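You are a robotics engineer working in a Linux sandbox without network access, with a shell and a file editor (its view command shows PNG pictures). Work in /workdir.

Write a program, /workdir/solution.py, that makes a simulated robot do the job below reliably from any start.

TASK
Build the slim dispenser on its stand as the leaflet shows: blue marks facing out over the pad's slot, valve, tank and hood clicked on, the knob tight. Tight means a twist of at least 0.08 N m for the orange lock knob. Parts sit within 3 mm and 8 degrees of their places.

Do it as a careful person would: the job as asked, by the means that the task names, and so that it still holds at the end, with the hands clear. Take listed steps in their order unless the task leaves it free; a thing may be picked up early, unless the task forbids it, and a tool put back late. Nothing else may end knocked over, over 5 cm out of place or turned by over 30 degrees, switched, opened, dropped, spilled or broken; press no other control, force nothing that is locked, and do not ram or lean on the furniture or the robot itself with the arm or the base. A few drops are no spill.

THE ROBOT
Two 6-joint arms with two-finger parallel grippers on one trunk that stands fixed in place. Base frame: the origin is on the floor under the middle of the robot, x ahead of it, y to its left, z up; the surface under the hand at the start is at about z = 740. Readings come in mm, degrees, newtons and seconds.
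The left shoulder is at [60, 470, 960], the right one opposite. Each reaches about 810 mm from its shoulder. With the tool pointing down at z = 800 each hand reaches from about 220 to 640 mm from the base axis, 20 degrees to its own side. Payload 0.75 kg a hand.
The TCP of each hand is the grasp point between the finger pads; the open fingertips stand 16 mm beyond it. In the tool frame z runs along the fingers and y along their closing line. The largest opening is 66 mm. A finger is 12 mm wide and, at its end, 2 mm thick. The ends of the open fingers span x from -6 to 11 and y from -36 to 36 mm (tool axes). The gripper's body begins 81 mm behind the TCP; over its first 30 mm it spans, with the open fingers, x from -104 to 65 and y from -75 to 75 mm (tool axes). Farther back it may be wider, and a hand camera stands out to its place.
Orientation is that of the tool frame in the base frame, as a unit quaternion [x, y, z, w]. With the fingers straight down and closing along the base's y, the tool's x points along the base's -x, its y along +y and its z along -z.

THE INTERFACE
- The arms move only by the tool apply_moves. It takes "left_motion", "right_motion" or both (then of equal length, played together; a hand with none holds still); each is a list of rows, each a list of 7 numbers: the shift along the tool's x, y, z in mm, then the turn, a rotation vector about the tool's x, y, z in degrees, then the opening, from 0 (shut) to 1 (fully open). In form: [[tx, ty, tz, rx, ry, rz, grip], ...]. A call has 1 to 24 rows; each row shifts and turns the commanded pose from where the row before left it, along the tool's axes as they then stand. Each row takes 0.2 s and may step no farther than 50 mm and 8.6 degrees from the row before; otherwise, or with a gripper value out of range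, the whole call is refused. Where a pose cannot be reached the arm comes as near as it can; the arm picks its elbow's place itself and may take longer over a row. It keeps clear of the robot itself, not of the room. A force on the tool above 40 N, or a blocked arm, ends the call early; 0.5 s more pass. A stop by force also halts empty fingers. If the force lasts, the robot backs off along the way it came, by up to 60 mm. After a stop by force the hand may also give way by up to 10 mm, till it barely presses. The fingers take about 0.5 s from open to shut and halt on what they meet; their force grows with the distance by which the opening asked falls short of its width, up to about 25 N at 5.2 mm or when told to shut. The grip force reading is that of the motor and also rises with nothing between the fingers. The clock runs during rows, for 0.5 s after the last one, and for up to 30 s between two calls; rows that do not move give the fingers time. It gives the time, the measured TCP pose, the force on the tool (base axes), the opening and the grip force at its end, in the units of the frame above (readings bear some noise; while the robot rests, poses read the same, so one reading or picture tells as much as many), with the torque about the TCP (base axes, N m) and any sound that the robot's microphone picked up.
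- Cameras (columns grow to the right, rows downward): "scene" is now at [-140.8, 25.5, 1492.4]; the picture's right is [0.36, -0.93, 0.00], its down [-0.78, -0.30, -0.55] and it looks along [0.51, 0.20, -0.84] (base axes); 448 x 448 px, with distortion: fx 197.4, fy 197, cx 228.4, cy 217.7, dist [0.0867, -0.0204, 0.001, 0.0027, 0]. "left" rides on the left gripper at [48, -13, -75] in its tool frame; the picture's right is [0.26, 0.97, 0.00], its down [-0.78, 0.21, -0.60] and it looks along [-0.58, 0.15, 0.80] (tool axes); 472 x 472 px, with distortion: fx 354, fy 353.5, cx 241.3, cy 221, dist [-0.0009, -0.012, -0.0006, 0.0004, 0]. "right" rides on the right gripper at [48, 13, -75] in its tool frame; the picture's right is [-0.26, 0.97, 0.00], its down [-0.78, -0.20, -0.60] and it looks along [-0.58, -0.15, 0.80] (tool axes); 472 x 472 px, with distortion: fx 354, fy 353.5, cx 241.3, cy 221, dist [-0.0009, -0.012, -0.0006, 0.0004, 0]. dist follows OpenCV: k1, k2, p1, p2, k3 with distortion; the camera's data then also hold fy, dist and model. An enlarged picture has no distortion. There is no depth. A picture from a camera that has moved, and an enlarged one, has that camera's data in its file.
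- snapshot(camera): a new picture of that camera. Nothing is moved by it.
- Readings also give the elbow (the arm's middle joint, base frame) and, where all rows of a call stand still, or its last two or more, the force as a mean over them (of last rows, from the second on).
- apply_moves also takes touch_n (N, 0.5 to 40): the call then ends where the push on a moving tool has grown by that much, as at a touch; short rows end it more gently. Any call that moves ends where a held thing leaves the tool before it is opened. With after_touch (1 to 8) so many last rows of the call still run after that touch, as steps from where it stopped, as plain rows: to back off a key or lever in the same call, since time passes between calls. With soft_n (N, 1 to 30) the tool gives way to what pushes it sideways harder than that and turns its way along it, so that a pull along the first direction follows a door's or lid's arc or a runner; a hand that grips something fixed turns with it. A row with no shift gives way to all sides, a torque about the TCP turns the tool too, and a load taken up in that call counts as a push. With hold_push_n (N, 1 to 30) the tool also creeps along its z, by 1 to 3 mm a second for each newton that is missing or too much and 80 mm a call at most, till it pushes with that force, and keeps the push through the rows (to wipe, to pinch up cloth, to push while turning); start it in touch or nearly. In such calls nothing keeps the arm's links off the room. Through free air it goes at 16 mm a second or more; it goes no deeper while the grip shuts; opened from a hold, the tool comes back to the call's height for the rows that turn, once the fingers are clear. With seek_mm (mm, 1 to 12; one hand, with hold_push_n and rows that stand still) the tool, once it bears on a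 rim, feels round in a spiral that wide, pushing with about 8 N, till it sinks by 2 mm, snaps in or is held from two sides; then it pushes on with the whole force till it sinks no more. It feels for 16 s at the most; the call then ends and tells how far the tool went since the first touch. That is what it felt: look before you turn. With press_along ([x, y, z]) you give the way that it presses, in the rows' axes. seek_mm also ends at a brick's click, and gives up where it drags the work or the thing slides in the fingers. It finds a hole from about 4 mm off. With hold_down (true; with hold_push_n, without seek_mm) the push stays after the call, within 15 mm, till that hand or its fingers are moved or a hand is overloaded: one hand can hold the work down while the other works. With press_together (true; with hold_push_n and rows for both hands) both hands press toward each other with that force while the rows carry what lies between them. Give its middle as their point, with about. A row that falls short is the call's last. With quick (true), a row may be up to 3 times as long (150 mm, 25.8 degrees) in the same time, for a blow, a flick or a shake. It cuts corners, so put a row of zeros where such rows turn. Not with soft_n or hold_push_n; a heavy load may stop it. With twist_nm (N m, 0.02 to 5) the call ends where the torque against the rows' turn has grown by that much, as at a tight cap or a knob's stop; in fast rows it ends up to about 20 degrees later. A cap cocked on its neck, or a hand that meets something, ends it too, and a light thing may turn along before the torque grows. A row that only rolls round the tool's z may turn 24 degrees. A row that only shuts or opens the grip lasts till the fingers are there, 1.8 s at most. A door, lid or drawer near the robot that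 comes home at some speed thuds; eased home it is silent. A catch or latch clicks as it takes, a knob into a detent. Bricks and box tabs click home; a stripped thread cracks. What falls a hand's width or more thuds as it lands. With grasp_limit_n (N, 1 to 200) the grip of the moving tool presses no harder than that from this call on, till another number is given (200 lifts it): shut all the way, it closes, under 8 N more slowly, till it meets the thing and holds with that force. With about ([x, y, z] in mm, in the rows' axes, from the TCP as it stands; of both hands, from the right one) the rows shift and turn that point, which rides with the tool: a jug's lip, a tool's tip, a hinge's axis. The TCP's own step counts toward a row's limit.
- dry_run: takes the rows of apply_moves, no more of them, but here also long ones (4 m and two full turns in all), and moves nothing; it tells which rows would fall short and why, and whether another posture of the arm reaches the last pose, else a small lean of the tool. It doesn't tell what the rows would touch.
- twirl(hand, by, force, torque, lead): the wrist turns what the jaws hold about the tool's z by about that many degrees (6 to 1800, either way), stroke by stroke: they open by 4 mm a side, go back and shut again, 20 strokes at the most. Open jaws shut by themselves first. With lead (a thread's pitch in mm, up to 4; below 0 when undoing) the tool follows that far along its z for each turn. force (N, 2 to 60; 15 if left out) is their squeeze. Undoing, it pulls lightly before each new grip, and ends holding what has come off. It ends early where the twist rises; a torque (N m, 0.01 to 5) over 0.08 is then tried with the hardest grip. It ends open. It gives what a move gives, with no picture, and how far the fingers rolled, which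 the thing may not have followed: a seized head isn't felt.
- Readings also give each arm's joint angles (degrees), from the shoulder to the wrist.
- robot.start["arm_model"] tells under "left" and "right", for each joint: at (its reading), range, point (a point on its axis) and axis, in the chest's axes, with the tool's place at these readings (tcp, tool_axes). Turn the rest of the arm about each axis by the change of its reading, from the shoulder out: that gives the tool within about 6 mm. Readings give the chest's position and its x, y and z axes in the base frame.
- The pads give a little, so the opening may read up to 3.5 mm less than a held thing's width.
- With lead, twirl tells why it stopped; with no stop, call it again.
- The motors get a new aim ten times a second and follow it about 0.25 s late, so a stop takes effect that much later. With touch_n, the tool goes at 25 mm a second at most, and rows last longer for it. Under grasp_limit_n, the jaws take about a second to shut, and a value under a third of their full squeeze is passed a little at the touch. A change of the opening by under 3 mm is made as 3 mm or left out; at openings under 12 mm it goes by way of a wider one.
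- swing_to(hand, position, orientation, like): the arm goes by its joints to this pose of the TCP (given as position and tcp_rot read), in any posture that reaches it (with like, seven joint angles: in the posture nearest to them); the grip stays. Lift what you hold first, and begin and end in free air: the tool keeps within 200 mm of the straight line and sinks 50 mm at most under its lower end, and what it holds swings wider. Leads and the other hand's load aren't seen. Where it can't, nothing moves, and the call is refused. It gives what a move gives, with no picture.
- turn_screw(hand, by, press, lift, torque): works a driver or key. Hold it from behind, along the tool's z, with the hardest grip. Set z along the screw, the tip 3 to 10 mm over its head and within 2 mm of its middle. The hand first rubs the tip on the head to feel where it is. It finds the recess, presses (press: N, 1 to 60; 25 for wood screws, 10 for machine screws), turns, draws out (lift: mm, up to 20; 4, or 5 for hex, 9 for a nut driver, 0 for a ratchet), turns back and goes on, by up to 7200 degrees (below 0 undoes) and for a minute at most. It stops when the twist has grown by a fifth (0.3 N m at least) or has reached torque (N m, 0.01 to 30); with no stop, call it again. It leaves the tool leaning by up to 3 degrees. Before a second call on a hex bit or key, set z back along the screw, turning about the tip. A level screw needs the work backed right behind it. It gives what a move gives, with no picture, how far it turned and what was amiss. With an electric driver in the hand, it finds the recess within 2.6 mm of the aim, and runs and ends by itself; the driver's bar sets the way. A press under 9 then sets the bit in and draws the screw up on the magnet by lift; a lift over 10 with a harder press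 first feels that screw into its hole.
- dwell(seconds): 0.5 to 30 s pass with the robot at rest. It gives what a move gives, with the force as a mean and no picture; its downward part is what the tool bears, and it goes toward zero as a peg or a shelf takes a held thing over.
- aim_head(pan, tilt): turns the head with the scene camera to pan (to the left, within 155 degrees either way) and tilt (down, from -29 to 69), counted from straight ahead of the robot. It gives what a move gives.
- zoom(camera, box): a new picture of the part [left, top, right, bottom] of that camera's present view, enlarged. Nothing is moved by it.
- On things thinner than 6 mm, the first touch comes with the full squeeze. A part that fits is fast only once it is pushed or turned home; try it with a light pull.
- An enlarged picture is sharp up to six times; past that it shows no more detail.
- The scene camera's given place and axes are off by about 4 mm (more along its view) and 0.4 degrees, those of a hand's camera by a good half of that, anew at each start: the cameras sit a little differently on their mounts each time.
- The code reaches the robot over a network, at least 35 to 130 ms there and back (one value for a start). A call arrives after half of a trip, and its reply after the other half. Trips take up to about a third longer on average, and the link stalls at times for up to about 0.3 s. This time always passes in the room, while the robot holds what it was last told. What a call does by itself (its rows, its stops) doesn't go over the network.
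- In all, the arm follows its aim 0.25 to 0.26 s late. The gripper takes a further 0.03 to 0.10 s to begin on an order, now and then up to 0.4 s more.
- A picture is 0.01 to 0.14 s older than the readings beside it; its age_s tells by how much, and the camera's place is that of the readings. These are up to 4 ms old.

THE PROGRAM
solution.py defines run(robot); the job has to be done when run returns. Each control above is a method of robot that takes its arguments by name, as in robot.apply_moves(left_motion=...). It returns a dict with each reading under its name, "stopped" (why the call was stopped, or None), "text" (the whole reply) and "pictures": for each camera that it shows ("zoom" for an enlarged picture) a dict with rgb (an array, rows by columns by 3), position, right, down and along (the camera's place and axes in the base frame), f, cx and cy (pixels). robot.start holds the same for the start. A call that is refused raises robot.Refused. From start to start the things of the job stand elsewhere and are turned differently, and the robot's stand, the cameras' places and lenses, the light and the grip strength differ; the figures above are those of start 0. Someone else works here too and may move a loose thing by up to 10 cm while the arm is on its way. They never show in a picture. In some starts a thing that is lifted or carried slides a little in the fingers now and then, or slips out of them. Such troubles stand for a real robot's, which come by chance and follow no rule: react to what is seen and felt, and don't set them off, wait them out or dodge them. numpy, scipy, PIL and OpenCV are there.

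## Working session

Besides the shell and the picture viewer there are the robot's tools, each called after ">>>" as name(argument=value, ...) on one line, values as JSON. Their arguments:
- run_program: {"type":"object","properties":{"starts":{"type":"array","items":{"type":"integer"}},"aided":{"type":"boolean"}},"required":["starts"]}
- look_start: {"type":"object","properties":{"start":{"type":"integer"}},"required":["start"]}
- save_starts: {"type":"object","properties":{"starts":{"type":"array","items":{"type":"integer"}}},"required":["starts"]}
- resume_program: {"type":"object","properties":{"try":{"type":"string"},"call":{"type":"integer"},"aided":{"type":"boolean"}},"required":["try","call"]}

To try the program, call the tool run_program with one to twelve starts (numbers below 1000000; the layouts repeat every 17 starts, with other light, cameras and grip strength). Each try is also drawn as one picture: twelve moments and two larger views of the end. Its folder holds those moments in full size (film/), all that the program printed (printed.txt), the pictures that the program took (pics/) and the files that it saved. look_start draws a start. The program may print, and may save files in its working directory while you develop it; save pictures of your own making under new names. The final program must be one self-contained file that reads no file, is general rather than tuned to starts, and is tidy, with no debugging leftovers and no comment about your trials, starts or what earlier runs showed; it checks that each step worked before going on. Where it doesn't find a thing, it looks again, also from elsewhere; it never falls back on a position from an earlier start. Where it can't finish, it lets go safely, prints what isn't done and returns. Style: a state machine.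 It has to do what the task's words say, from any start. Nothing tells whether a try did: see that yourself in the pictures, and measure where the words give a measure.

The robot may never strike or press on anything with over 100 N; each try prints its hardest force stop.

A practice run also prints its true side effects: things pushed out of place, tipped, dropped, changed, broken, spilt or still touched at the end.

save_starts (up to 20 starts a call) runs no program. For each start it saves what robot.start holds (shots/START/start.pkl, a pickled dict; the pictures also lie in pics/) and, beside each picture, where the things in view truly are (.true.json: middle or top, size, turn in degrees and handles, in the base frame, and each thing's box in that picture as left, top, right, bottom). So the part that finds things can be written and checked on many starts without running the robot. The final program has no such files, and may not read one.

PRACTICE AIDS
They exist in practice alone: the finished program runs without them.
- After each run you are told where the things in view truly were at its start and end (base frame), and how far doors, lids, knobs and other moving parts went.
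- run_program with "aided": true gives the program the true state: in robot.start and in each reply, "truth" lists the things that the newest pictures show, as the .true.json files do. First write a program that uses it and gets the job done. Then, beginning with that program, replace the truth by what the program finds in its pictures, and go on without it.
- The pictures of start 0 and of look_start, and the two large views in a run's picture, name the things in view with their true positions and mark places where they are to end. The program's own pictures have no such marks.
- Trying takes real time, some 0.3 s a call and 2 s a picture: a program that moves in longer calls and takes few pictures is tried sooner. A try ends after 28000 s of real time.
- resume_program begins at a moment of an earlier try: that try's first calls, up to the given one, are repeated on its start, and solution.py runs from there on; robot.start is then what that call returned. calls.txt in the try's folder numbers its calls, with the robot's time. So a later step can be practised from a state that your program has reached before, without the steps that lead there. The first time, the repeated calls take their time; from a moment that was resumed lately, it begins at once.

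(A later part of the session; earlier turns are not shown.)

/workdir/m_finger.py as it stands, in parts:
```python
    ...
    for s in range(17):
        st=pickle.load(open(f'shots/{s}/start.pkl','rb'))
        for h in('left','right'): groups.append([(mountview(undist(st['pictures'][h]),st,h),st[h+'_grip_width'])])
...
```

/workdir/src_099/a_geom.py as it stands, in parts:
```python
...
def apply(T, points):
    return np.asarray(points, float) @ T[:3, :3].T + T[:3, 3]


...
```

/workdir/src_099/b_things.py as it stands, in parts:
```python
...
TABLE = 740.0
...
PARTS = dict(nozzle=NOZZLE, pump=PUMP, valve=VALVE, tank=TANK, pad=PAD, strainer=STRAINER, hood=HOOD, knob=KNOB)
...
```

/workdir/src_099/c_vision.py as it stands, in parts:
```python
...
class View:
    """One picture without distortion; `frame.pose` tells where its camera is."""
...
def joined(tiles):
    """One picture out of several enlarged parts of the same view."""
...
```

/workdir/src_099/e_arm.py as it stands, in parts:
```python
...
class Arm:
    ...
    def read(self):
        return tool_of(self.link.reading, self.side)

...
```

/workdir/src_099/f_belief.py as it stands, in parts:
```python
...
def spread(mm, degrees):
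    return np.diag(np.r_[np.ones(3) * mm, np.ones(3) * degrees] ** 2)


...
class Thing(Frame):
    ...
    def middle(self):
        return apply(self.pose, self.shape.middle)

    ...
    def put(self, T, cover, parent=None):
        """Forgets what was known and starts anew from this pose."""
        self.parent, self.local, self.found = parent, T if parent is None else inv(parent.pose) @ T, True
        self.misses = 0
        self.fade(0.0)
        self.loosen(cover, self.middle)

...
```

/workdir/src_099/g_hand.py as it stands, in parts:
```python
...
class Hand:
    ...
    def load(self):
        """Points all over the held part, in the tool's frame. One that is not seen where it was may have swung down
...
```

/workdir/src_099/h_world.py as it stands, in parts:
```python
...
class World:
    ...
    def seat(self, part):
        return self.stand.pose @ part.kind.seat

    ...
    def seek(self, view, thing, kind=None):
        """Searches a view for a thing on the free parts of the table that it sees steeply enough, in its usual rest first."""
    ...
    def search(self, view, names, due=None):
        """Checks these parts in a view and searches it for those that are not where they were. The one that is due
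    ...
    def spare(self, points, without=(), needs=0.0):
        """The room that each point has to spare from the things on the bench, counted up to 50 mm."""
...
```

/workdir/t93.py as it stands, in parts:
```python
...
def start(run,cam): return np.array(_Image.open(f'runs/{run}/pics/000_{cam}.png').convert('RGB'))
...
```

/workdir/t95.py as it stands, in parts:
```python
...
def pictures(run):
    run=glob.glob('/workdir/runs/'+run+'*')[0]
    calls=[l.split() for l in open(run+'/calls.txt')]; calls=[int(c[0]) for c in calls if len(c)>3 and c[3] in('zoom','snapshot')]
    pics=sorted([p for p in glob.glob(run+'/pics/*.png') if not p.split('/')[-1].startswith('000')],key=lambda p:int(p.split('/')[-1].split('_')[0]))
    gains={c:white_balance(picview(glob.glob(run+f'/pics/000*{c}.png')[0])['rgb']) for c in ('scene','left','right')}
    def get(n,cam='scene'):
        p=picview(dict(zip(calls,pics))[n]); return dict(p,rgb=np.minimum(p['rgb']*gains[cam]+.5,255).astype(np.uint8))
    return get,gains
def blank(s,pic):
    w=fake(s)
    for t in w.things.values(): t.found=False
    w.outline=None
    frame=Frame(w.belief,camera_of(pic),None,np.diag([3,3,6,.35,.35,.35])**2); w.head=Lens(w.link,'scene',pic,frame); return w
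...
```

View /tmp/a.png

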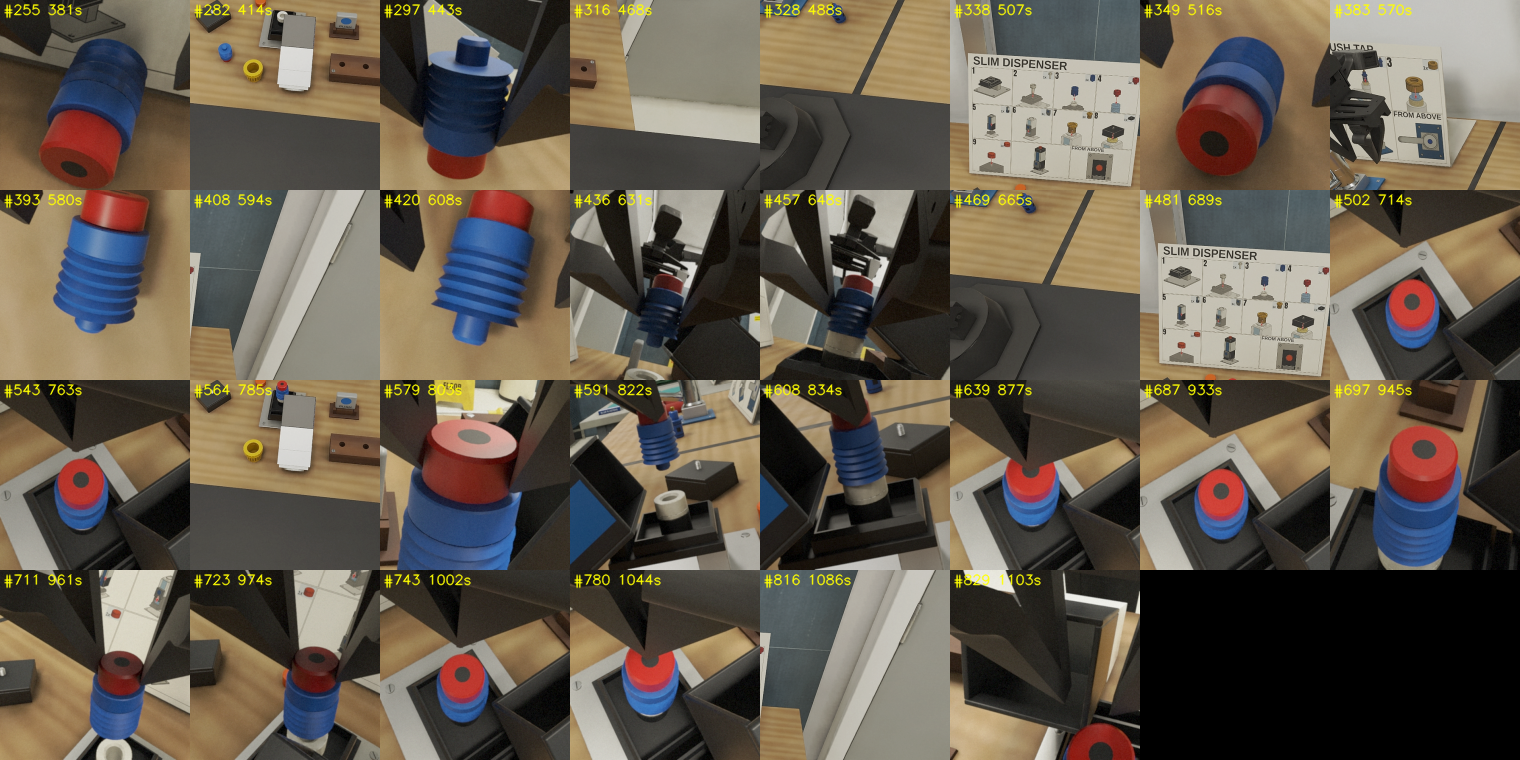

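```bash
cd /workdir && python ps.py 099_start221 1084 1175 1 c8 s190; sed -n 808,880p runs/099_start221/calls.txt | awk '{printf "%s:%s:%s ", $1,$2,substr($4,1,1)}'
```

```text
483 483
808:1075.7:a 809:1077.0:a 810:1078.4:a 811:1080.6:a 812:1080.6:z 813:1085.3:a 814:1085.4:z 815:1085.4:z 816:1085.5:z 817:1085.6:z 818:1085.6:z 819:1085.7:z 820:1091.3:a 821:1096.9:a 822:1097.8:a 823:1097.9:z 824:1099.6:a 825:1099.7:z 826:1101.3:a 827:1101.4:z 828:1102.7:a 829:1102.8:z 830:1103.9:a 831:1104.9:a 832:1104.9:z 833:1106.8:a 834:1108.3:a 835:1108.4:z 836:1112.2:a 837:1112.3:z 838:1114.1:a 839:1114.2:z 840:1116.6:a 841:1116.6:z 842:1118.5:a 843:1119.8:a 844:1120.8:a 845:1121.8:a 846:1122.3:a 847:1123.8:d 848:1124.8:a 849:1126.5:a 850:1131.9:a 851:1132.0:z 852:1132.0:z 853:1132.1:z 854:1132.2:z 855:1132.2:z 856:1132.3:z 857:1136.2:a 858:1141.8:a 859:1141.8:z 860:1143.5:a 861:1143.5:z 862:1145.5:a 863:1145.5:z 864:1147.0:a 865:1147.1:z 866:1148.2:a 867:1149.2:a 868:1149.2:z 869:1151.0:a 870:1151.1:z 871:1153.4:a 872:1153.4:z 873:1155.3:a 874:1155.4:z 875:1157.3:a 876:1157.3:z 877:1159.2:a 878:1159.2:z 879:1161.6:a 880:1163.2:d 
```

View /tmp/a.png

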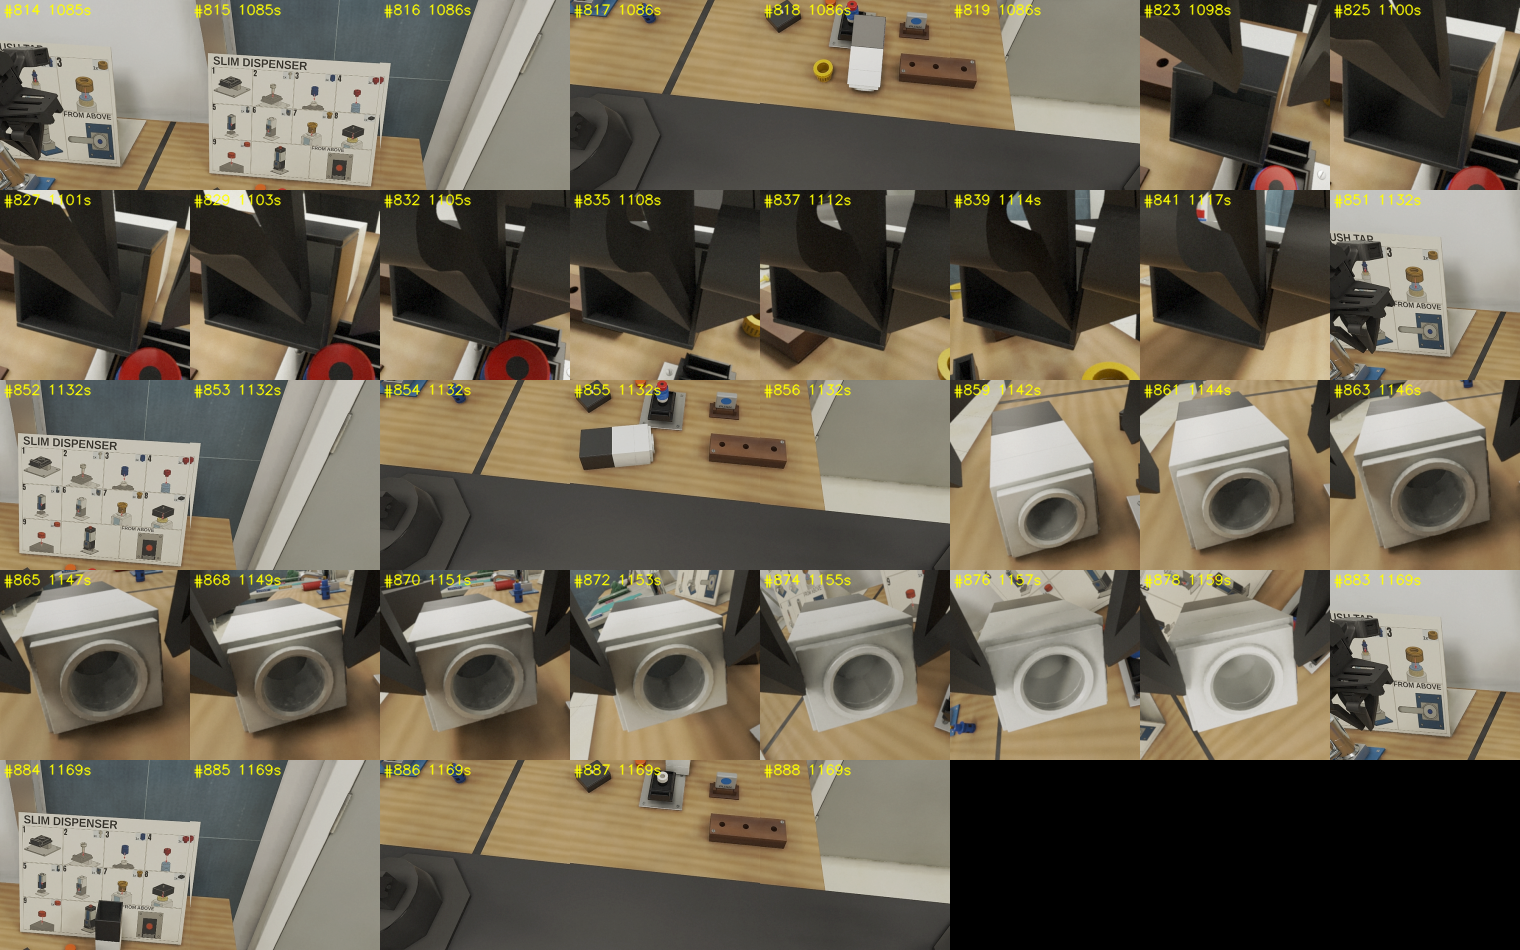

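```bash
cd /workdir && wc -l src/k_build.py && sed -n 1,60p src/k_build.py
```

```text
631 src/k_build.py


# --------------------------------------------------------------------------- the job

SUPPORT = dict(nozzle='stand', pump='nozzle', valve='pump', tank='stand', pad='stand', strainer='tank', hood='tank', knob='hood')
RIM = dict(PASSING, tank=9, hood=6)     # how far above its seat a part meets the rim that it goes into or over
INSIDE = dict(                          # and from where on it is caught there, so that pulling it back could undo the stack
    nozzle=15, pump=4.5, valve=4.5, tank=4.5, pad=8, strainer=20, hood=3.3, knob=8)
PROUD = dict(valve=1.5, tank=1.5, hood=1.5, knob=6.2)   # and how far it rests till it is clicked or screwed on
SETTLING = dict(strainer=0, knob=1)     # N; these go down by themselves, and a push would only rock the stack
ASKEW = dict(strainer=25, hood=4)       # degrees at which a part that is inside its rim may still be let go; else 8
CLICKS = ('valve', 'tank', 'hood')
TOPS = dict(                            # the opening and the height at which the fingertips press on a part
    nozzle=(17, 40), pump=(19, 36), valve=(0, 19), tank=(36, 152), pad=(0, 63), strainer=(31, 37), hood=(40, 24))
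BASE = np.array(list(product((-48, 33), (-28, 28), (29, 52))))          # the regions that are watched while a part goes on
TOP = np.array(list(product((-33, 33), (-28, 28), (160, 187))))
CANTS = [                               # ways to hold the hood with one corner down and out
    pose((2.2 * x, 2.2 * y, 0), turn((-4.6 * y, 3.8 * x, 0))) for x, y in product((-1, 1), repeat=2)]
PITCH = 1.0                             # of the knob's thread
TWIST = 0.14                            # N m; what the knob needs, with a margin for the reading
PATIENCE = 10                           # setbacks with one part before giving up


class Builder:
    """The state machine. Each state is a method that returns the next one."""

    def __init__(self, robot):
        self.world, self.refusal = World(robot), robot.Refused
        self.link, self.todo = self.world.link, list(PARTS)
        self.view = self.move = self.hand = self.part = self.shun = self.arc = self.trouble = None
        self.setbacks = self.detours = self.pecks = self.presses = self.unseen = self.vain = self.rechecks = 0
        self.cant = np.eye(4)
        self.lowest, self.wound, self.heights, self.twists, self.drag, self.showings = 0.0, 0.0, [], [], None, {}

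    def run(self):
        state = self.wake
        while state:
            try:
                state = state()
            except (Setback, self.refusal) as trouble:
                self.setbacks, self.trouble = self.setbacks + 1, trouble
                state = self.recover if self.setbacks < PATIENCE + 4 else self.let_go if state != self.let_go else None
        print('Not fitted: %s; %s.' % (', '.join(self.todo), self.trouble) if self.todo else 'The dispenser is built.')

    # ----------------------------------------------------------------------- finding and choosing

    def wake(self):
        for hand in self.world.hands:
            self.world.gauge(hand)
        return self.survey

    def survey(self):
        for hand in self.world.hands:
            self.world.park(hand)
        self.view = self.world.panorama()
        if self.setbacks >= PATIENCE:
            return None
        return self.scout if self.todo and not self.locate() else self.take_stock

    def locate(self):
```

```bash
cd /workdir && python - <<'E'
import glob,json,numpy as np
run='runs/099_start221'
calls=[l.split() for l in open(run+'/calls.txt')]; calls=[(int(c[0]),float(c[1])) for c in calls if len(c)>3 and c[3] in('zoom','snapshot')]
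pics=sorted([p for p in glob.glob(run+'/pics/*.png') if not p.split('/')[-1].startswith('000')],key=lambda p:int(p.split('/')[-1].split('_')[0]))
for (n,t),p in zip(calls,pics):
    if 196<=n<=216 or 830<=n<=842 or 864<=n<=880:
        j=json.load(open(p[:-3]+'json')); print(n,t,np.round(j['position']),np.round(j['along'],2))
E
sed -n 206,222p runs/099_start221/calls.txt | tr '\n' ';'; python ps.py 099_start221 '#210' '#212' '#213' '#215' '#837' '#839' '#841' '#874' '#876' '#878' c5 s300
```

```text
200 245.6 [231. 303. 844.] [ 0.64  0.53 -0.56]
202 247.6 [232. 302. 879.] [ 0.63  0.54 -0.56]
204 250.4 [246. 278. 931.] [ 0.46  0.57 -0.69]
206 252.5 [274. 236. 962.] [ 0.18  0.45 -0.87]
208 254.6 [ 318.  198. 1009.] [-0.04  0.18 -0.98]
210 256.7 [ 369.  177. 1066.] [-0.16 -0.19 -0.97]
212 259.1 [ 434.  168. 1094.] [-0.16 -0.56 -0.81]
213 259.6 [-128.    8. 1504.] [ 0.67  0.07 -0.74]
214 260.0 [ 434.  168. 1094.] [-0.16 -0.56 -0.81]
215 260.8 [ 434.  168. 1094.] [-0.16 -0.56 -0.81]
832 1104.9 [444.  92. 909.] [-0.64 -0.18 -0.75]
835 1108.4 [443.  94. 970.] [-0.65 -0.17 -0.74]
837 1112.3 [410. 152. 921.] [-0.7  -0.51 -0.51]
839 1114.2 [363. 220. 883.] [-0.46 -0.83 -0.31]
841 1116.6 [265. 336. 843.] [ 0.19 -0.92 -0.33]
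865 1147.1 [319.  12. 825.] [-0.07  0.93 -0.36]
868 1149.2 [320.  16. 822.] [-0.07  0.93 -0.36]
870 1151.1 [320.  16. 850.] [-0.08  0.92 -0.37]
872 1153.4 [313.  18. 908.] [ 0.13  0.91 -0.39]
874 1155.4 [311.  25. 955.] [ 0.42  0.76 -0.49]
876 1157.3 [ 319.   38. 1008.] [ 0.52  0.54 -0.66]
878 1159.2 [ 345.   47. 1061.] [ 0.42  0.35 -0.84]
206 252.5 s zoom;207 254.6 s apply_moves;208 254.6 s zoom;209 256.6 s apply_moves;210 256.7 s zoom;211 259.1 s apply_moves;212 259.1 s zoom;213 259.6 s zoom;214 260.0 s zoom;215 260.8 s zoom;216 266.6 s apply_moves;217 268.1 s dwell;218 272.6 s apply_moves;219 272.6 s zoom;220 272.7 s zoom;221 272.7 s zoom;222 272.8 s zoom;483 483
```

View /tmp/a.png

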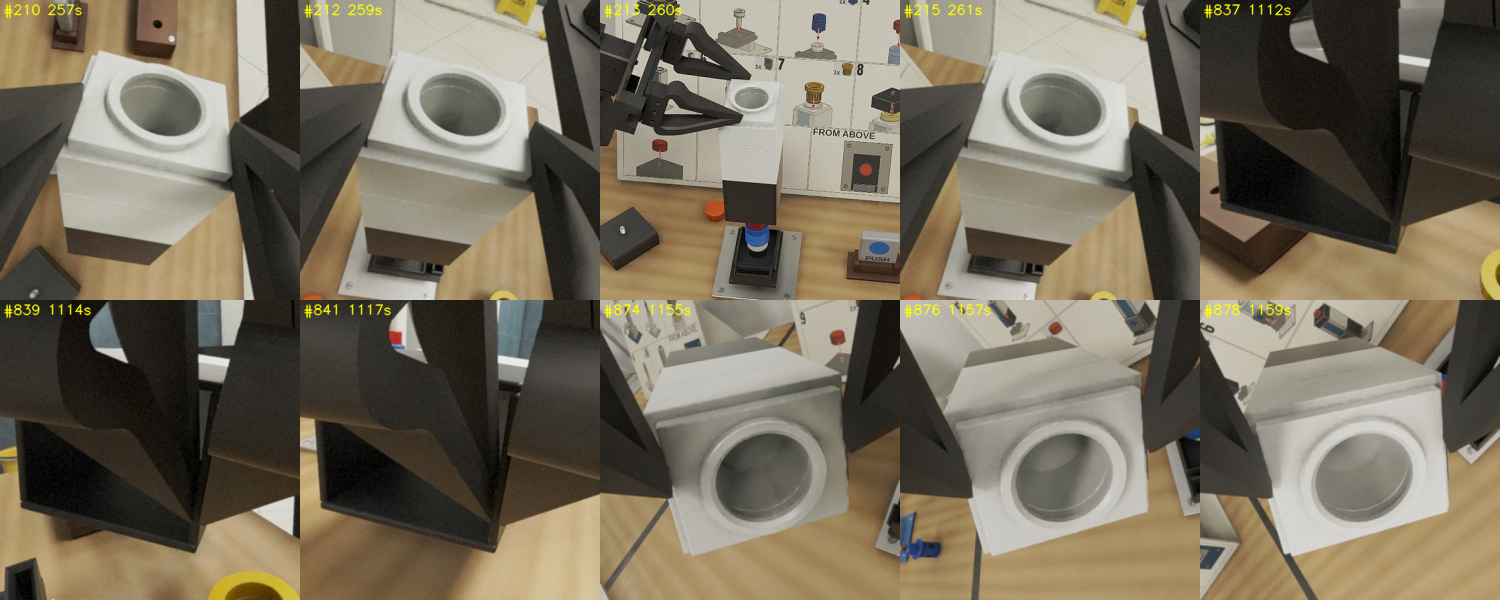

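```bash
cd /workdir && sed -n '/    def lift/,/    def hook/p' src/k_build.py
```

```text
    def lift(self):
        """Lifts the part till it is clear of everything."""
        world, hand = self.world, self.hand
        for mm in (rise(world, self.part), 30, 30, 30, 30, 30):
            if hand.arm.touching or (world.room(hand) < 10 and hand.posture(raised(hand.pose, mm)) is not None):
                hand.glide(raised(hand.pose, mm), 7)
                hand.arm.touching = False
        if self.unseen < 2:
            self.inspect()
        return self.carry

    # ----------------------------------------------------------------------- putting in place

    def support(self):
        return self.world.things[SUPPORT[self.part.name]]

    def unsupported(self):
        """Whether the top of the stack has been missed in several views."""
        return self.support().kind in (TANK, HOOD) and self.support().name not in self.todo and self.support().misses > 2

    def seat(self):
        """Where the part belongs, going by the thing that it goes on."""
        return self.support().pose @ inv(self.support().kind.seat) @ self.part.kind.seat

    def offset(self):
        """How far the part is to the side of its seat and above it, in mm, and how far it is turned from it."""
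        error, turns = inv(self.seat()) @ self.part.pose, self.part.kind.turns
        turned = min(gap(error, spin(z=a))[1] for a in turns) if turns else angle(error[:3, 2], UP)
        return np.hypot(error[0, 3], error[1, 3]), error[2, 3], turned

    def mounted(self):
        aside, height, turned = self.offset()
        return aside < 3.5 and turned < 9 and -4 < height < INSIDE[self.part.name] + 0.7

    def placing(self, height=0.0):
        """The tool's pose that holds the part so high over its goal. After misses, the aim circles round the seat
        and turns a little to either side."""
        under, reach = self.support() if self.move.seats else self.world.stand, np.clip(0.25 * (self.pecks - 2), 0, 0.9)
        dither = pose(reach * turn(UP * 137 * self.pecks)[0] + UP * height)
        goal = under.pose @ inv(under.kind.seat) @ self.move.goal @ spin(z=reach * (0, 1, -1)[self.pecks // 2 % 3])
        return dither @ goal @ self.cant @ inv(self.part.local)

    def goes(self):
        """How many goes a part gets before it is lifted well off and measured afresh."""
        return 8 if self.part.kind is HOOD else 4

    def foot(self):
        return self.part.local[:3, 3]

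    def miss(self, height=0.0):
        """From so high over its goal to where the foot of the part is."""
        return self.hand.miss(self.placing(height), self.foot())

    def carry(self):
        """Brings the part over its goal. One that has slid out of measure or will not go in is put down, to be taken anew."""
        world, hand, part = self.world, self.hand, self.part
        askew = self.unseen > 1
        aside = askew or self.setbacks >= PATIENCE or self.pecks >= 3 * self.goes() or self.unsupported()
        move = (Planner(world, part, shun=world.stand.middle if aside else self.shun).first_move()
                or Planner(world, part, shun=world.stand.middle, anywhere=True).first_move())
        if move is None:
            raise Setback('there is no place for the %s' % part.name)
        self.move, self.cant = move, np.eye(4)
        if askew:
            world.travel(hand, self.placing(LIFT + 15 + TABLE - apply(self.placing(), hand.load())[:, 2].min()))
            return self.set_down
        height = PASSING[part.name] + 30 if move.seats else LIFT
        world.travel(hand, self.placing(height), self.inspect if part.kind is TANK else None)
        self.inspect()
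        if not move.seats:
            hand.glide(self.placing(12), 6)
            return self.set_down
        self.watch()
        T = self.outlook()
        if T is not None:
            world.other(hand).arm.set_opening(WIDEST)
            world.travel(world.other(hand), T)
        return self.align

    def outlook(self):
        """A pose from which the other hand sees the part go on, across the first one's line of sight. A box is seen
        over a corner, since square on it shows poorly how it is turned."""
        hand, part, seat = self.hand, self.part, self.seat()
        joint = apply(seat, part.shape.points[::3] * (1, 1, 0) + UP * (RIM[part.name] + 2))
        across = turn(UP * (0, 40, -40)[self.setbacks % 3]) @ unit(joint.mean(0) - hand.camera.pose[:3, 3])

        def dislike(way):
            square = max(0.38 * (1 - way[2] ** 2) - abs(np.prod(way @ seat[:3, :2])), 0)
            return 2 * (way @ across) ** 2 + 9 * square * (part.kind in (TANK, HOOD))

        helper = self.world.other(hand)
        return vantage(self.world, helper, joint, (30, 45, 58), (170, 230, 300, 380), dislike, hand.posture(self.placing()))

    def watch(self):
        """Measures the part against what it goes on, with each camera that has them in sight, and gives what each one
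        tells. Where a camera misses it, the part or the arm is not where it seems, and it looks again with more doubt."""
        world, part = self.world, self.part
        site = np.r_[part.corners, apply(world.stand.pose, BASE if part.kind.seat[2, 3] < 100 else TOP)]
        things = list(dict.fromkeys([part, self.support(), world.stand] + [world.things['tank']] * (part.kind is PAD)))
        before, seen = part.pose, []
        if part.name in MARKS and part.sure < 1:
            world.look(world.head, [part])
        if part.kind is HOOD:
            world.look(world.head, things, np.r_[site, self.support().corners])
        for hand in (self.hand, world.other(self.hand)):
            if hand.lens.covers(part.corners) and gap(hand.camera.pose, part.pose)[0] < 450:
                seen.append(world.look(hand.lens, things, site))
                if seen[-1] is False:
                    frame, doubt = (self.hand.tool, spread(5.0, 1.0)) if self.hand.held else (part, spread(3.0, 4.0))
                    frame.loosen(doubt, part.middle)
                    seen[-1] = world.look(hand.lens, things, site)
        if gap(before, part.pose)[1] > 90:
            raise Setback('the %s faces the wrong way' % part.name)
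        return seen

    def align(self):
        """Brings the part down to just over the rim, in line with it. The hood is held aslant and a little aside."""
        hand, name = self.hand, self.part.name
        rim = RIM[name] + 3 * (name == 'hood')
        if name == 'hood':
            self.cant = np.eye(4)
            strains = [hand.strain(self.placing(rim) @ self.part.local @ cant @ inv(self.part.local)) for cant in CANTS]
            self.cant = CANTS[np.argsort(strains)[self.pecks % max(np.isfinite(strains).sum(), 1)]]
        for height in sorted({PASSING[name] + 17, rim + 17, rim + 10}, reverse=True):
            if height < self.miss()[2] + 2:
                if False in self.watch() and not self.pecks and self.setbacks < 3:
                    raise Setback('the cameras disagree about the %s' % name)
                hand.steer(self.placing(height), self.foot())
        for _ in range(3):
            self.watch()
            error = twist_between(hand.pose, self.placing())[3:]
            if np.linalg.norm(error) < 1.5 and (name != 'hood' or abs(error[2]) < 0.4):
                break
            hand.glide(self.placing(rim + 8), 6)
        if self.unsupported():
            raise Setback('the %s is not on its seat' % self.support().name)
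        hand.creep(self.placing(rim + 4), self.foot())
        self.watch()
        for _ in range(4):
            miss = self.miss(rim)
            if np.hypot(miss[0], miss[1]) < 0.7:
                break
            hand.creep(self.placing(rim + max(miss[2] - 0.5, 2)), self.foot())
        self.link.catches, self.lowest = min(self.link.catches, self.due_catches() - (name in CLICKS)), RIM[name]
        return self.hook if name == 'hood' else self.insert

    def hook(self):
```

```bash
cd /workdir && cat t95.py; sed -n '/^class Planner/,/^def /p' src/i_plan.py | head -230
```

```text
exec(open('t6.py').read().split('def wl')[0])
def pictures(run):
    run=glob.glob('/workdir/runs/'+run+'*')[0]
    calls=[l.split() for l in open(run+'/calls.txt')]; calls=[int(c[0]) for c in calls if len(c)>3 and c[3] in('zoom','snapshot')]
    pics=sorted([p for p in glob.glob(run+'/pics/*.png') if not p.split('/')[-1].startswith('000')],key=lambda p:int(p.split('/')[-1].split('_')[0]))
    gains={c:white_balance(picview(glob.glob(run+f'/pics/000*{c}.png')[0])['rgb']) for c in ('scene','left','right')}
    def get(n,cam='scene'):
        p=picview(dict(zip(calls,pics))[n]); return dict(p,rgb=np.minimum(p['rgb']*gains[cam]+.5,255).astype(np.uint8))
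    return get,gains
def blank(s,pic):
    w=fake(s)
    for t in w.things.values(): t.found=False
    w.outline=None
    frame=Frame(w.belief,camera_of(pic),None,np.diag([3,3,6,.35,.35,.35])**2); w.head=Lens(w.link,'scene',pic,frame); return w
_ad=World.adopt
def ad(self,view,thing,fit,*a):
    r=_ad(self,view,thing,fit,*a); print('   seek',thing.name,r,fit and (round(float(merit(fit)),2),round(float(fit.edges),2),round(fit.share_seen,2),apply(fit.pose,thing.shape.middle).round(),fit.pose[:3,2].round(2))); return r
World.adopt=ad
if __name__=='__main__':
    get,g=pictures('094_start204'); print(g)
    first=joined([get(n) for n in range(13,19)]); w=blank(204,first); v=View(first,w.head.frame); w.search(v,list(PARTS))
    for k in ('nozzle','pump','valve','tank','pad'): w.things[k].put(w.seat(w.things[k]),spread(.4,.3),w.stand)
    w.things['strainer'].found=False
    v=View(joined([get(n) for n in range(482,488)]),w.head.frame); print('late'); w.search(v,['strainer','hood','knob'])
    s=w.things['strainer']; print(w.rummage(v,s))
    uv=v.project(np.array([390,250,760.]))[0].astype(int); crop=v.rgb[uv[1]-60:uv[1]+60,uv[0]-60:uv[0]+60]; hs=v.hsv[uv[1]-60:uv[1]+60,uv[0]-60:uv[0]+60]
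    m=np.repeat(v.paint('yellow')[uv[1]-60:uv[1]+60,uv[0]-60:uv[0]+60,None],3,2)*255
    y=(hs[...,0]>35)&(hs[...,0]<65)&(hs[...,1]>.5); print(np.percentile(hs[y],[10,50,90],axis=0))
    Image.fromarray(cv2.resize(np.hstack([crop,m.astype(np.uint8)]),None,fx=4,fy=4,interpolation=cv2.INTER_CUBIC)).save('/tmp/a.png')
    for n in (505,506,507,541,625):
        try: hv=View(get(n,'left'))
        except KeyError: continue
        s.found=False; print(n); w.seek(hv,s)
        hs=hv.hsv; y=(hs[...,0]>44)&(hs[...,0]<65)&(hs[...,1]>.5); print(np.percentile(hs[y],[10,50,90],axis=0).round(2).tolist())
    items=[]
    hv=View(get(505,'left')); s.found=False; w.seek(hv,s)
    for n in (506,507):
        hv=View(get(n,'left')); hv.frame=Frame(w.belief,hv.camera,None,spread(2,.3)); 
        T=s.pose; s.put(T,lying_cover(5,8)); print(n,w.observe(hv,s),s.scores[hv.frame]); items.append(draw(hv,[(s.shape,s.pose)],1.3))
    Image.fromarray(np.hstack([np.array(i) for i in items])).save('/tmp/a.png')
class Planner:
    """Finds the cheapest chain of moves that brings a part to its seat, by way of the table where need be.

    Place 0 is where the part is, place 1 its seat and the others lie on the table. Each place has a row for each of
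    the poses that look alike there, and `prices` holds what it costs a hand to be at a row with a grip. The part
    tips out of the rows that are marked in `tipping`, so it is never taken from those. The prices are varied after
    setbacks, so that another way gets its turn. With `shun`, the first move has to end on the table and well away
    from that point; with `anywhere`, no more has to follow. With `starts`, the part is taken to be at whichever of
    those poses suits best."""

    def __init__(self, world, part, setbacks=0, without=(), shun=None, anywhere=False, starts=()):
        self.world, self.part, self.without, self.shun, self.anywhere = world, part, [part, *without], shun, anywhere
        self.ample, self.grips = 20 if starts else 8, grips(part.name)
        holder = next((hand for hand in world.hands if hand.held is part), None)
        if holder:
            facing = spin(z=0 if part.kind.turns else heading(part.local[1, :3]) - 90)
            self.grips = self.grips + [Grip(inv(part.local @ facing), holder.held_width + 1.5, leeway=3)]
        self.whims = np.random.default_rng(setbacks).random((2, 1, len(self.grips))) * min(0.7 * max(setbacks - 1, 0), 3)
        self.rows, self.places, self.tipping = np.zeros((0, 4, 4)), np.zeros(0, int), np.zeros(0, bool)
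        self.prices, self.checked, self.plays = np.zeros((2, 0, len(self.grips)), np.float32), set(), {}
        here = [[part.pose @ facing]] if holder else [alike(part.kind, T, (0, -12, 12, -24, 24)) for T in starts or [part.pose]]
        self.add(np.concatenate(here)[None], rise(world, part))
        self.add(alike(part.kind, world.stand.pose @ part.kind.seat)[None], PASSING[part.name] + 20)
        if holder:
            self.prices[:, 0] = np.inf
            self.prices[world.hands.index(holder), 0, -1] = 0
            self.checked.add((world.hands.index(holder), 0, len(self.grips) - 1))

    def add(self, poses, lift, extra=0.0, tipping=False):
        """Adds places, each given as its rows, which may have extra prices."""
        rows, first = poses.reshape(-1, 4, 4), self.places[-1] + 1 if len(self.places) else 0
        prices = np.concatenate([self.awkwardness(some, lift) for some in np.array_split(rows, len(rows) // 500 + 1)], 1)
        prices += self.whims + np.broadcast_to(extra + 2.0 * tipping, poses.shape[:2]).reshape(-1, 1)
        self.tipping = np.r_[self.tipping, np.broadcast_to(tipping, poses.shape[:2]).ravel()]
        self.places = np.r_[self.places, first + np.repeat(np.arange(len(poses)), poses.shape[1])]
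        self.rows, self.prices = np.r_[self.rows, rows], np.concatenate([self.prices, prices], 1)

    def awkwardness(self, rows, lift):
        """The price of each hand at each of these rows with each grip, whatever else is on the table."""
        tools = rows[:, None] @ np.array([grip.pose for grip in self.grips])
        lean = np.degrees(np.arccos(np.clip(-tools[..., 2, 2], -1, 1))) * np.where(tools[..., 2, 0] < 0.01, 1, -1)
        base = (np.minimum(abs(lean - 25), abs(lean + 25) + 20) / 40) ** 2 + [grip.cost for grip in self.grips]
        base += (tools[..., 2, 1] / 0.3) ** 2
        usable = (abs(lean) < 75) & (abs(tools[..., 2, 1]) < 0.45)
        tips = tools[..., 2, :3] @ TIP + tools[..., 2, 3] - 5 * abs(tools[..., 2, 0])
        usable &= tips + [grip.leeway for grip in self.grips] > TABLE
        usable[usable] = (tools[usable][:, 2, :3] @ BODY_SHAPE.points.T).min(-1) + tools[usable][:, 2, 3] > TABLE + 8
        prices, T = np.full((2, *base.shape), np.inf, np.float32), tools[usable]
        for i, hand in enumerate(self.world.hands):
            before, after = hand.strain(backed(T, STANDOFF)), hand.strain(raised(T, lift))
            prices[i][usable] = base[usable] + hand.strain(T) + before / 2 + after / 2
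        return prices

    def add_table(self):
        world, kind = self.world, self.part.kind
        spots = apply(world.stand.pose, list(product(range(-200, 161, 30), range(-300, 401, 35), [2])))
        spots = spots[np.minimum(world.inset(spots), world.spare(spots, self.without)) > 25]
        box = np.array(list(product(*np.linspace(kind.shape.low, kind.shape.high, 3).T)))
        for rests in kind.steady:
            span = 360 if abs(rests[0][2, 2]) < 0.99 else 360 // len(kind.turns) if kind.turns else 1
            turned = np.array([np.concatenate([alike(kind, spin(z=yaw) @ T) for T in rests]) for yaw in range(0, span, 15)])
            outline = spots[:, None, None] + np.array([apply(T, box) * (1, 1, 0) for T in turned[:, 0]])
            room = np.minimum(world.inset(outline) + 10, world.spare(outline, self.without)).min(-1)
            poses = np.array([shift(x, y, TABLE) for x, y, _ in spots])[:, None, None] @ turned
            tipping = np.arange(turned.shape[1]) * len(rests) >= turned.shape[1]
            brink = np.maximum(60 + 1.5 * apply(rests[0], box)[:, 2].max() - world.inset(spots), 0) / 100
            detour = np.linalg.norm(spots - self.part.middle, axis=1) + np.linalg.norm(spots - world.stand.middle, axis=1)
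            price = (np.maximum(50 - room, 0) / 25) ** 2 + (brink ** 2 + detour / 400)[:, None]
            self.add(poses[room > 14], LIFT, price[room > 14, None], tipping)

    def tightness(self, i, row, k):
        """The price of the room that a hand has at a row, coming and going with its fingers open."""
        hand, grip = self.world.hands[i], self.grips[k]
        T, idle = raised(self.rows[row] @ grip.pose, grip.leeway * (self.places[row] > 1)), self.world.other(hand).home
        postures = [hand.posture(P) for P in [backed(T, back) for back in (0, 10, 30, 55, STANDOFF)] + [raised(T, LIFT)]]
        for surcharge, play in enumerate([12] if self.places[row] else PLAYS):
            opening = min(grip.width + play, WIDEST)
            spares = list(takewhile(lambda spare: spare >= 0, (
                -1 if q is None else self.world.clearance(hand, q, opening, self.without, other_at=idle) for q in postures)))
            if len(spares) == len(postures):
                self.plays[i, row, k] = play
                return surcharge + 2 * (max(self.ample - min(spares[1:]), 0) / 8) ** 2
        return np.inf

    def chain(self):
        """The cheapest chain at present prices: its cost, and the hand, row and grip at which each move starts and ends."""
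        starts = np.searchsorted(self.places, np.arange(self.places[-1] + 1))
        value = np.full(len(starts), np.inf, np.float32)
        for _ in range(4):
            value[:2], value[2:] = (np.inf, 0), 0 if self.anywhere else value[2:]
            arriving = self.prices + value[self.places, None]
            leaving = (self.prices + arriving.min(1, keepdims=True)).min((0, 2))
            value = REGRIP + np.minimum.reduceat(np.where(self.tipping, np.inf, leaving), starts)
        steps, place, cost = [], 0, None
        while place != 1 and len(steps) < (2 if self.anywhere else 8):
            ends = arriving
            if place == 0 and self.shun is not None:
                near = (self.places == 1) | (np.linalg.norm(self.rows[:, :2, 3] - self.shun[:2], axis=1) < 140)
                ends = np.where(near[:, None], np.inf, arriving)
            rows = np.nonzero((self.places == place) & ~self.tipping)[0]
            total = self.prices[:, rows] + ends.min(1, keepdims=True)
            i, row, k = np.unravel_index(total.argmin(), total.shape)
            cost = total.min() if cost is None else cost
            if cost == np.inf:
                break
            steps += [(i, rows[row], k), (i, ends[i, :, k].argmin(), k)]
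            place = self.places[steps[-1][1]]
        return cost, steps

    def check(self, steps):
        for step in set(steps) - self.checked:
            self.prices[step] += self.tightness(*step)
            self.checked.add(step)

    def solved(self):
        """The cheapest chain whose every step has had its room checked. Where the way out of the first place is
        blocked, the next cheapest ones are checked along with it."""
        first = self.prices[:, :np.sum(self.places == 0)]
        for _ in range(400):
            cost, steps = self.chain()
            if self.checked.issuperset(steps):
                return cost, steps
            self.check(steps)
            if self.prices[steps[0]] == np.inf:
                ranked = zip(*np.unravel_index(np.argsort(first, None)[:np.isfinite(first).sum()], first.shape))
                self.check([step for step in ranked if step not in self.checked][:12])
        return np.inf, []

    def best(self):
        cost, steps = self.solved()
        if cost <= REGRIP + 2 or np.isinf(self.prices[:, self.places == 0]).all():
            return cost, steps
        self.add_table()
        return self.solved()

    def first_move(self):
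        cost, steps = self.best()
        if not steps:
            return None
        (i, start, k), (_, end, _) = steps[:2]
        grip = self.grips[k]
        turned = inv(self.part.pose) @ self.rows[start]
        return Move(cost, self.part, self.world.hands[i], Grip(turned @ grip.pose, grip.width, play=self.plays.get(steps[0], 0)),
                    inv(self.world.stand.pose) @ self.rows[end] @ inv(turned), self.places[end] == 1)


def shoves(world, part):
```

```bash
cd /workdir && ls shots | tr '\n' ' ' | cut -c1-300; cat > t96.py <<'E'
exec(open('t95.py').read().split("if __name__")[0])
get,g=pictures('099_start221')
import os
s0=next(s for s in (221,204,187,170,0,17) if os.path.exists(f'shots/{s}/start.pkl'))
calls=[l.split() for l in open('runs/099_start221/calls.txt')]
z=[int(c[0]) for c in calls if len(c)>3 and c[3]=='zoom']
pans=[n for n in z if all(n+i in z for i in range(6))]
print(pans)
first=joined([get(n) for n in range(pans[0],pans[0]+6)]); w=blank(s0,first); v=View(first,w.head.frame); w.search(v,list(PARTS))
w.things['nozzle'].put(w.seat(w.things['nozzle']),spread(.4,.3),w.stand)
for k in ('pump','valve'): w.things[k].put(w.seat(w.things[k]),spread(.4,.3),w.stand)
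s=w.things['strainer']
for n in (219,814):
    v=View(joined([get(m) for m in range(n,n+6)]),w.head.frame); print('at',n)
    w.search(v,['tank','pad','strainer','hood','knob'])
    print({k:(w.things[k].found,w.things[k].middle.round().tolist(),round(float(w.things[k].scores.get(v.frame,0)),2)) for k in ('tank','strainer')})
E
timeout 250 python t96.py
```

```text
0 1 10 11 12 13 14 15 16 2 204 209 3 4 5 6 7 8 9 
[13, 73, 124, 181, 219, 231, 243, 278, 311, 325, 337, 383, 406, 466, 480, 560, 689, 814, 851, 883, 914, 957, 988, 1032, 1062, 1105, 1135]
   seek stand True (0.71, 0.71, np.float64(1.0), array([421.,  94., 766.]), array([ 0., -0.,  1.]))
   seek rack True (0.84, 0.84, np.float64(1.0), array([320., -99., 757.]), array([-0.,  0.,  1.]))
   seek holder True (0.82, 0.82, np.float64(1.0), array([431., -53., 750.]), array([ 0., -0.,  1.]))
   seek tank True (0.77, 0.77, np.float64(1.0), array([351., 388., 768.]), array([-0.88, -0.48, -0.  ]))
   seek hood True (0.9, 0.9, np.float64(1.0), array([435., 266., 757.]), array([ 0., -0.,  1.]))
   seek strainer True (0.9, 0.9, np.float64(1.0), array([290., 139., 758.]), array([0., 0., 1.]))
   seek nozzle True (0.79, 0.81, np.float64(1.0), array([510.,  62., 760.]), array([-0., -0.,  1.]))
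   seek knob True (0.81, 0.81, np.float64(1.0), array([497., 159., 747.]), array([-0., -0.,  1.]))
at 219
   seek tank False (0.4, 0.4, np.float64(1.0), array([327.,  48., 768.]), array([-1.,  0.,  0.]))
{'tank': (False, [351.0, 386.0, 768.0], 0.05), 'strainer': (True, [290.0, 139.0, 759.0], 0.9)}
at 814
   seek tank False (0.39, 0.39, np.float64(1.0), array([327.,  48., 768.]), array([-1.  ,  0.01,  0.  ]))
{'tank': (False, [350.0, 386.0, 768.0], 0.05), 'strainer': (True, [290.0, 139.0, 758.0], 0.9)}
```

```bash
cd /workdir && cat >> t96.py <<'E'
t=w.things['tank']; t.found=False; s.found=False
v=View(joined([get(m) for m in range(851,857)]),w.head.frame); w.seek(v,t); s.found=True
for n in (3,7):
    k=t.kind; box=np.array(list(product(*[np.linspace(a,b,n if b-a>100 else 3) for a,b in zip(k.shape.low,k.shape.high)])))
    out=apply(t.pose,box)*(1,1,0)+(0,0,TABLE+2)
    print(n,'points along: room',w.spare(out,[t]).min().round(1))
print({n:(k.shape.high-k.shape.low).round().tolist() for n,k in PARTS.items()})
E
timeout 250 python t96.py | tail -4; sed -n '/    def plan/,/    def approach/p;/    def release/,/    def nudge/p' src/k_build.py; grep -n "catches" src/*.py | cut -c1-190
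```

```text
   seek tank True (0.94, 0.94, np.float64(1.0), array([294., 173., 768.]), array([ 0.21, -0.98,  0.  ]))
3 points along: room 18.9
7 points along: room -2.0
{'nozzle': [24.0, 24.0, 40.0], 'pump': [28.0, 28.0, 36.0], 'valve': [22.0, 22.0, 19.0], 'tank': [66.0, 56.0, 152.0], 'pad': [14.0, 46.0, 63.0], 'strainer': [41.0, 41.0, 37.0], 'hood': [66.0, 56.0, 34.0], 'knob': [27.0, 27.0, 14.0]}
    def plan(self):
        """Chooses the next move: of the next part, or else of a later one that is in its way."""
        world = self.world
        part = self.part = world.things[self.todo[0]]
        if self.mounted() and (self.presses < 4 or part.kind in (HOOD, KNOB)):      # pulling these would undo the stack
            return self.nudge if part.kind is PAD else self.wind if part.kind is KNOB and not self.tight() else self.press
        self.shun, self.pecks, self.presses, self.wound, self.heights, self.twists = None, 0, 0, 0.0, [], []
        self.move = Planner(world, part, self.setbacks).first_move()
        for other in sorted(self.near(part, 120), key=lambda thing: np.linalg.norm(thing.middle - part.middle)):
            if self.move is None and other.name in self.todo and Planner(world, part, without=[other]).first_move():
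                self.shun = part.middle
                self.move = Planner(world, other, self.setbacks, shun=self.shun).first_move()
        self.move = self.move or best_shove(world, part, self.setbacks)
        if self.move is None:
            part.found = False
            raise Setback('no hand can take the %s' % part.name)
        self.hand, self.part = self.move.hand, self.move.part
        return self.approach

    def near(self, part, reach):
        return [thing for thing in self.world.known([part]) if thing.name not in SCENERY
                and np.linalg.norm(thing.middle - part.middle) < reach + thing.shape.radius]

    # ----------------------------------------------------------------------- picking up

    def gripping(self):
        """The tool's pose for the planned grip, as the part lies now."""
        return self.part.pose @ self.move.grip.pose

    def confirm(self, others=()):
        """Measures the part with the hand that is about to take it."""
        world, hand, part = self.world, self.hand, self.part
        part.found = bool(world.look(hand.lens, [part, *others], part.corners)
                          or world.orient(hand, [part]) and world.look(hand.lens, [part]))
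        self.vain = 0 if part.found else self.vain + 1
        if not part.found or max(gap(part.pose, self.move.start)) > 15:
            raise Setback('the %s is not where it was' % part.name)

    def approach(self):
    def release(self):
        hand, part = self.hand, self.part
        hand.held = None
        part.hang_on(self.world.stand)
        hand.arm.set_opening(hand.held_width + 14)
        hand.withdraw(10 * (part.pose[2, 2] > 0.9))
        if self.move.seats:
            return self.verify
        part.loosen(spread(1.5, 2.0), part.middle)
        self.detours += 1
        if self.detours > 3:
            raise Setback('the %s is no nearer to its seat' % part.name)
        return self.survey

    # ----------------------------------------------------------------------- making fast

    def due_catches(self):
        """How many catches hold once the next part is home."""
        return sum(name not in self.todo[1:] for name in CLICKS)

    def latched(self):
        return self.link.catches >= self.due_catches()

    def reach_top(self, thing, height, opening):
        """Brings the handiest hand near to the top of a part that sits in its place."""
        world, point = self.world, apply(thing.pose, UP * height)
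        hand, self.arc = widest_arc(world, thing, point, opening)
        self.hand = hand
        world.park(world.other(hand))
        hand.arm.set_opening(opening)
        world.travel(hand, backed(pose(point) @ self.arc[len(self.arc) // 2], 45))
        self.review()

    def review(self):
        """Measures the part anew where it sits."""
        for thing, doubt in ((self.support(), spread(0.5, 0.2)), (self.part, spread(1.5, 1.5))):
            if thing is not self.world.stand:
                thing.loosen(doubt, thing.middle)
        self.part.found = any(self.watch()) and self.offset()[1] > -4
        if not self.part.found or not self.mounted():
            self.part.loosen(spread(3.0, 3.0), self.part.middle)
            raise Setback('the %s is not on its seat' % self.part.name)

    def press(self):
        """Presses the part home with the fingertips, and all that lies under it. The catches do not take under a
        push on the knob, so the fingertips go on the hood to both sides of it. A loose part is also set upright."""
        thing = self.support() if self.part.kind is KNOB else self.part
        opening, height = TOPS[thing.name]
        self.presses += 1
        self.reach_top(thing, height, opening)
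        hand, T = self.hand, self.arc[len(self.arc) // 2]
        edge = TIP + (5 * (T[2, 0] < -0.1), 0, 0)

        def touching(above):
            return pose(apply(thing.pose, UP * height) + UP * above - apply(T, edge)) @ T

        hand.glide(touching(10), 8)
        self.watch()
        hand.creep(touching(4), edge)
        hand.descend(touching(0), edge)
        if thing.name in CLICKS:
            hand.bear((6, 11, 16, 21, 26)[:3 + self.presses], lambda: thing is self.part and self.latched())
        else:
            hand.bear((3,))
            hand.creep(pose((apply(self.seat(), UP * height) - apply(thing.pose, UP * height)) * (1, 1, 0)) @ hand.pose)
            hand.bear((8,))
        hand.bear((3,))
        hand.withdraw(15)
        return self.verify

    def nudge(self):
src/e_arm.py:29:        self.robot, self.reading, self.catches = robot, robot.start, 0
src/e_arm.py:36:                self.catches += row.count('snap') - row.count('pop')
src/k_build.py:91:        """Puts back on the list what the last steps may have upset: the loose pad, and the catches under the knob."""
src/k_build.py:355:        self.link.catches, self.lowest = min(self.link.catches, self.due_catches() - (name in CLICKS)), RIM[name]
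src/k_build.py:430:    def due_catches(self):
src/k_build.py:431:        """How many catches hold once the next part is home."""
src/k_build.py:435:        return self.link.catches >= self.due_catches()
src/k_build.py:458:        """Presses the part home with the fingertips, and all that lies under it. The catches do not take under a
src/k_build.py:591:            self.link.catches = self.due_catches()
```

```bash
cd /workdir && sed -n '/    def verify/,$p' src/k_build.py; sed -n '/    def click/,/    def wind/p' src/k_build.py | head -30
```

```text
    def verify(self):
        """Goes on to the next part only when this one is seen to be home and heard to be fast. Under the tight knob the
        stack is pressed in any case, since a catch may have let go unheard."""
        part = self.part
        self.review()
        if part.kind is KNOB and not self.tight():
            return self.wind
        (_, height, turned), fast = self.offset(), self.latched() or part.name not in PROUD
        if self.presses < 5 and part.kind is PAD and height < 2.5 and self.leans(part):
            return self.nudge
        home = self.presses > 0 if part.kind is KNOB else self.presses > 1 or (height < 1.3 and turned < 3.5)
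        if self.presses < 4 and not (fast and home):
            return self.press
        if height > (5 if part.kind is KNOB else 2.5) or not (fast or self.setbacks > 2):
            raise Setback('the %s does not go home' % part.name)
        if part.name in PROUD or self.latched():
            self.link.catches = self.due_catches()
        part.put(self.world.seat(part), spread(0.4, 0.3), self.world.stand)
        self.todo.remove(part.name)
        self.showings.pop(part.name, None)
        self.setbacks = self.detours = self.presses = 0
        return self.survey

    # ----------------------------------------------------------------------- setbacks

    def recover(self):
        """Carries on with a part that is still in the fingers; else backs the hands off and looks at everything anew."""
        world = self.world
        for hand in world.hands:
            if hand.slipped:
                self.link.call('dwell', seconds=1)
                hand.held_width, hand.held.misses, self.unseen = hand.width, 1, 2
                if hand.empty:
                    hand.held.lose(hand.held.pose)
                    hand.held = None
            if hand.held:
                world.park(world.other(hand))
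                return self.release if self.move.seats and self.mounted() else self.lift
            if hand.arm.touching or world.room(hand) < 10:
                hand.arm.set_opening(hand.width + 14)
                hand.withdraw()
        return self.survey

    def let_go(self):
        """The last resort: lowers a part that is still in the fingers till it bears on something, and lets go."""
        for hand in self.world.hands:
            part, hand.held = hand.held, None
            if part:
                hand.descend(raised(hand.pose, TABLE - apply(part.pose, part.shape.points)[:, 2].min()), TIP)
            if hand.arm.touching:
                hand.arm.set_opening(hand.width + 14)
                hand.withdraw()
        return None


def run(robot):
    Builder(robot).run()
    def click(self):
        self.hand.bear((10, 16, 22), self.latched)
        self.hand.bear((0,))
        return self.release

    def release(self):
        hand, part = self.hand, self.part
        hand.held = None
        part.hang_on(self.world.stand)
        hand.arm.set_opening(hand.held_width + 14)
        hand.withdraw(10 * (part.pose[2, 2] > 0.9))
        if self.move.seats:
            return self.verify
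        part.loosen(spread(1.5, 2.0), part.middle)
        self.detours += 1
        if self.detours > 3:
            raise Setback('the %s is no nearer to its seat' % part.name)
        return self.survey

    # ----------------------------------------------------------------------- making fast

    def due_catches(self):
        """How many catches hold once the next part is home."""
        return sum(name not in self.todo[1:] for name in CLICKS)

    def latched(self):
        return self.link.catches >= self.due_catches()

    def reach_top(self, thing, height, opening):
        """Brings the handiest hand near to the top of a part that sits in its place."""
```

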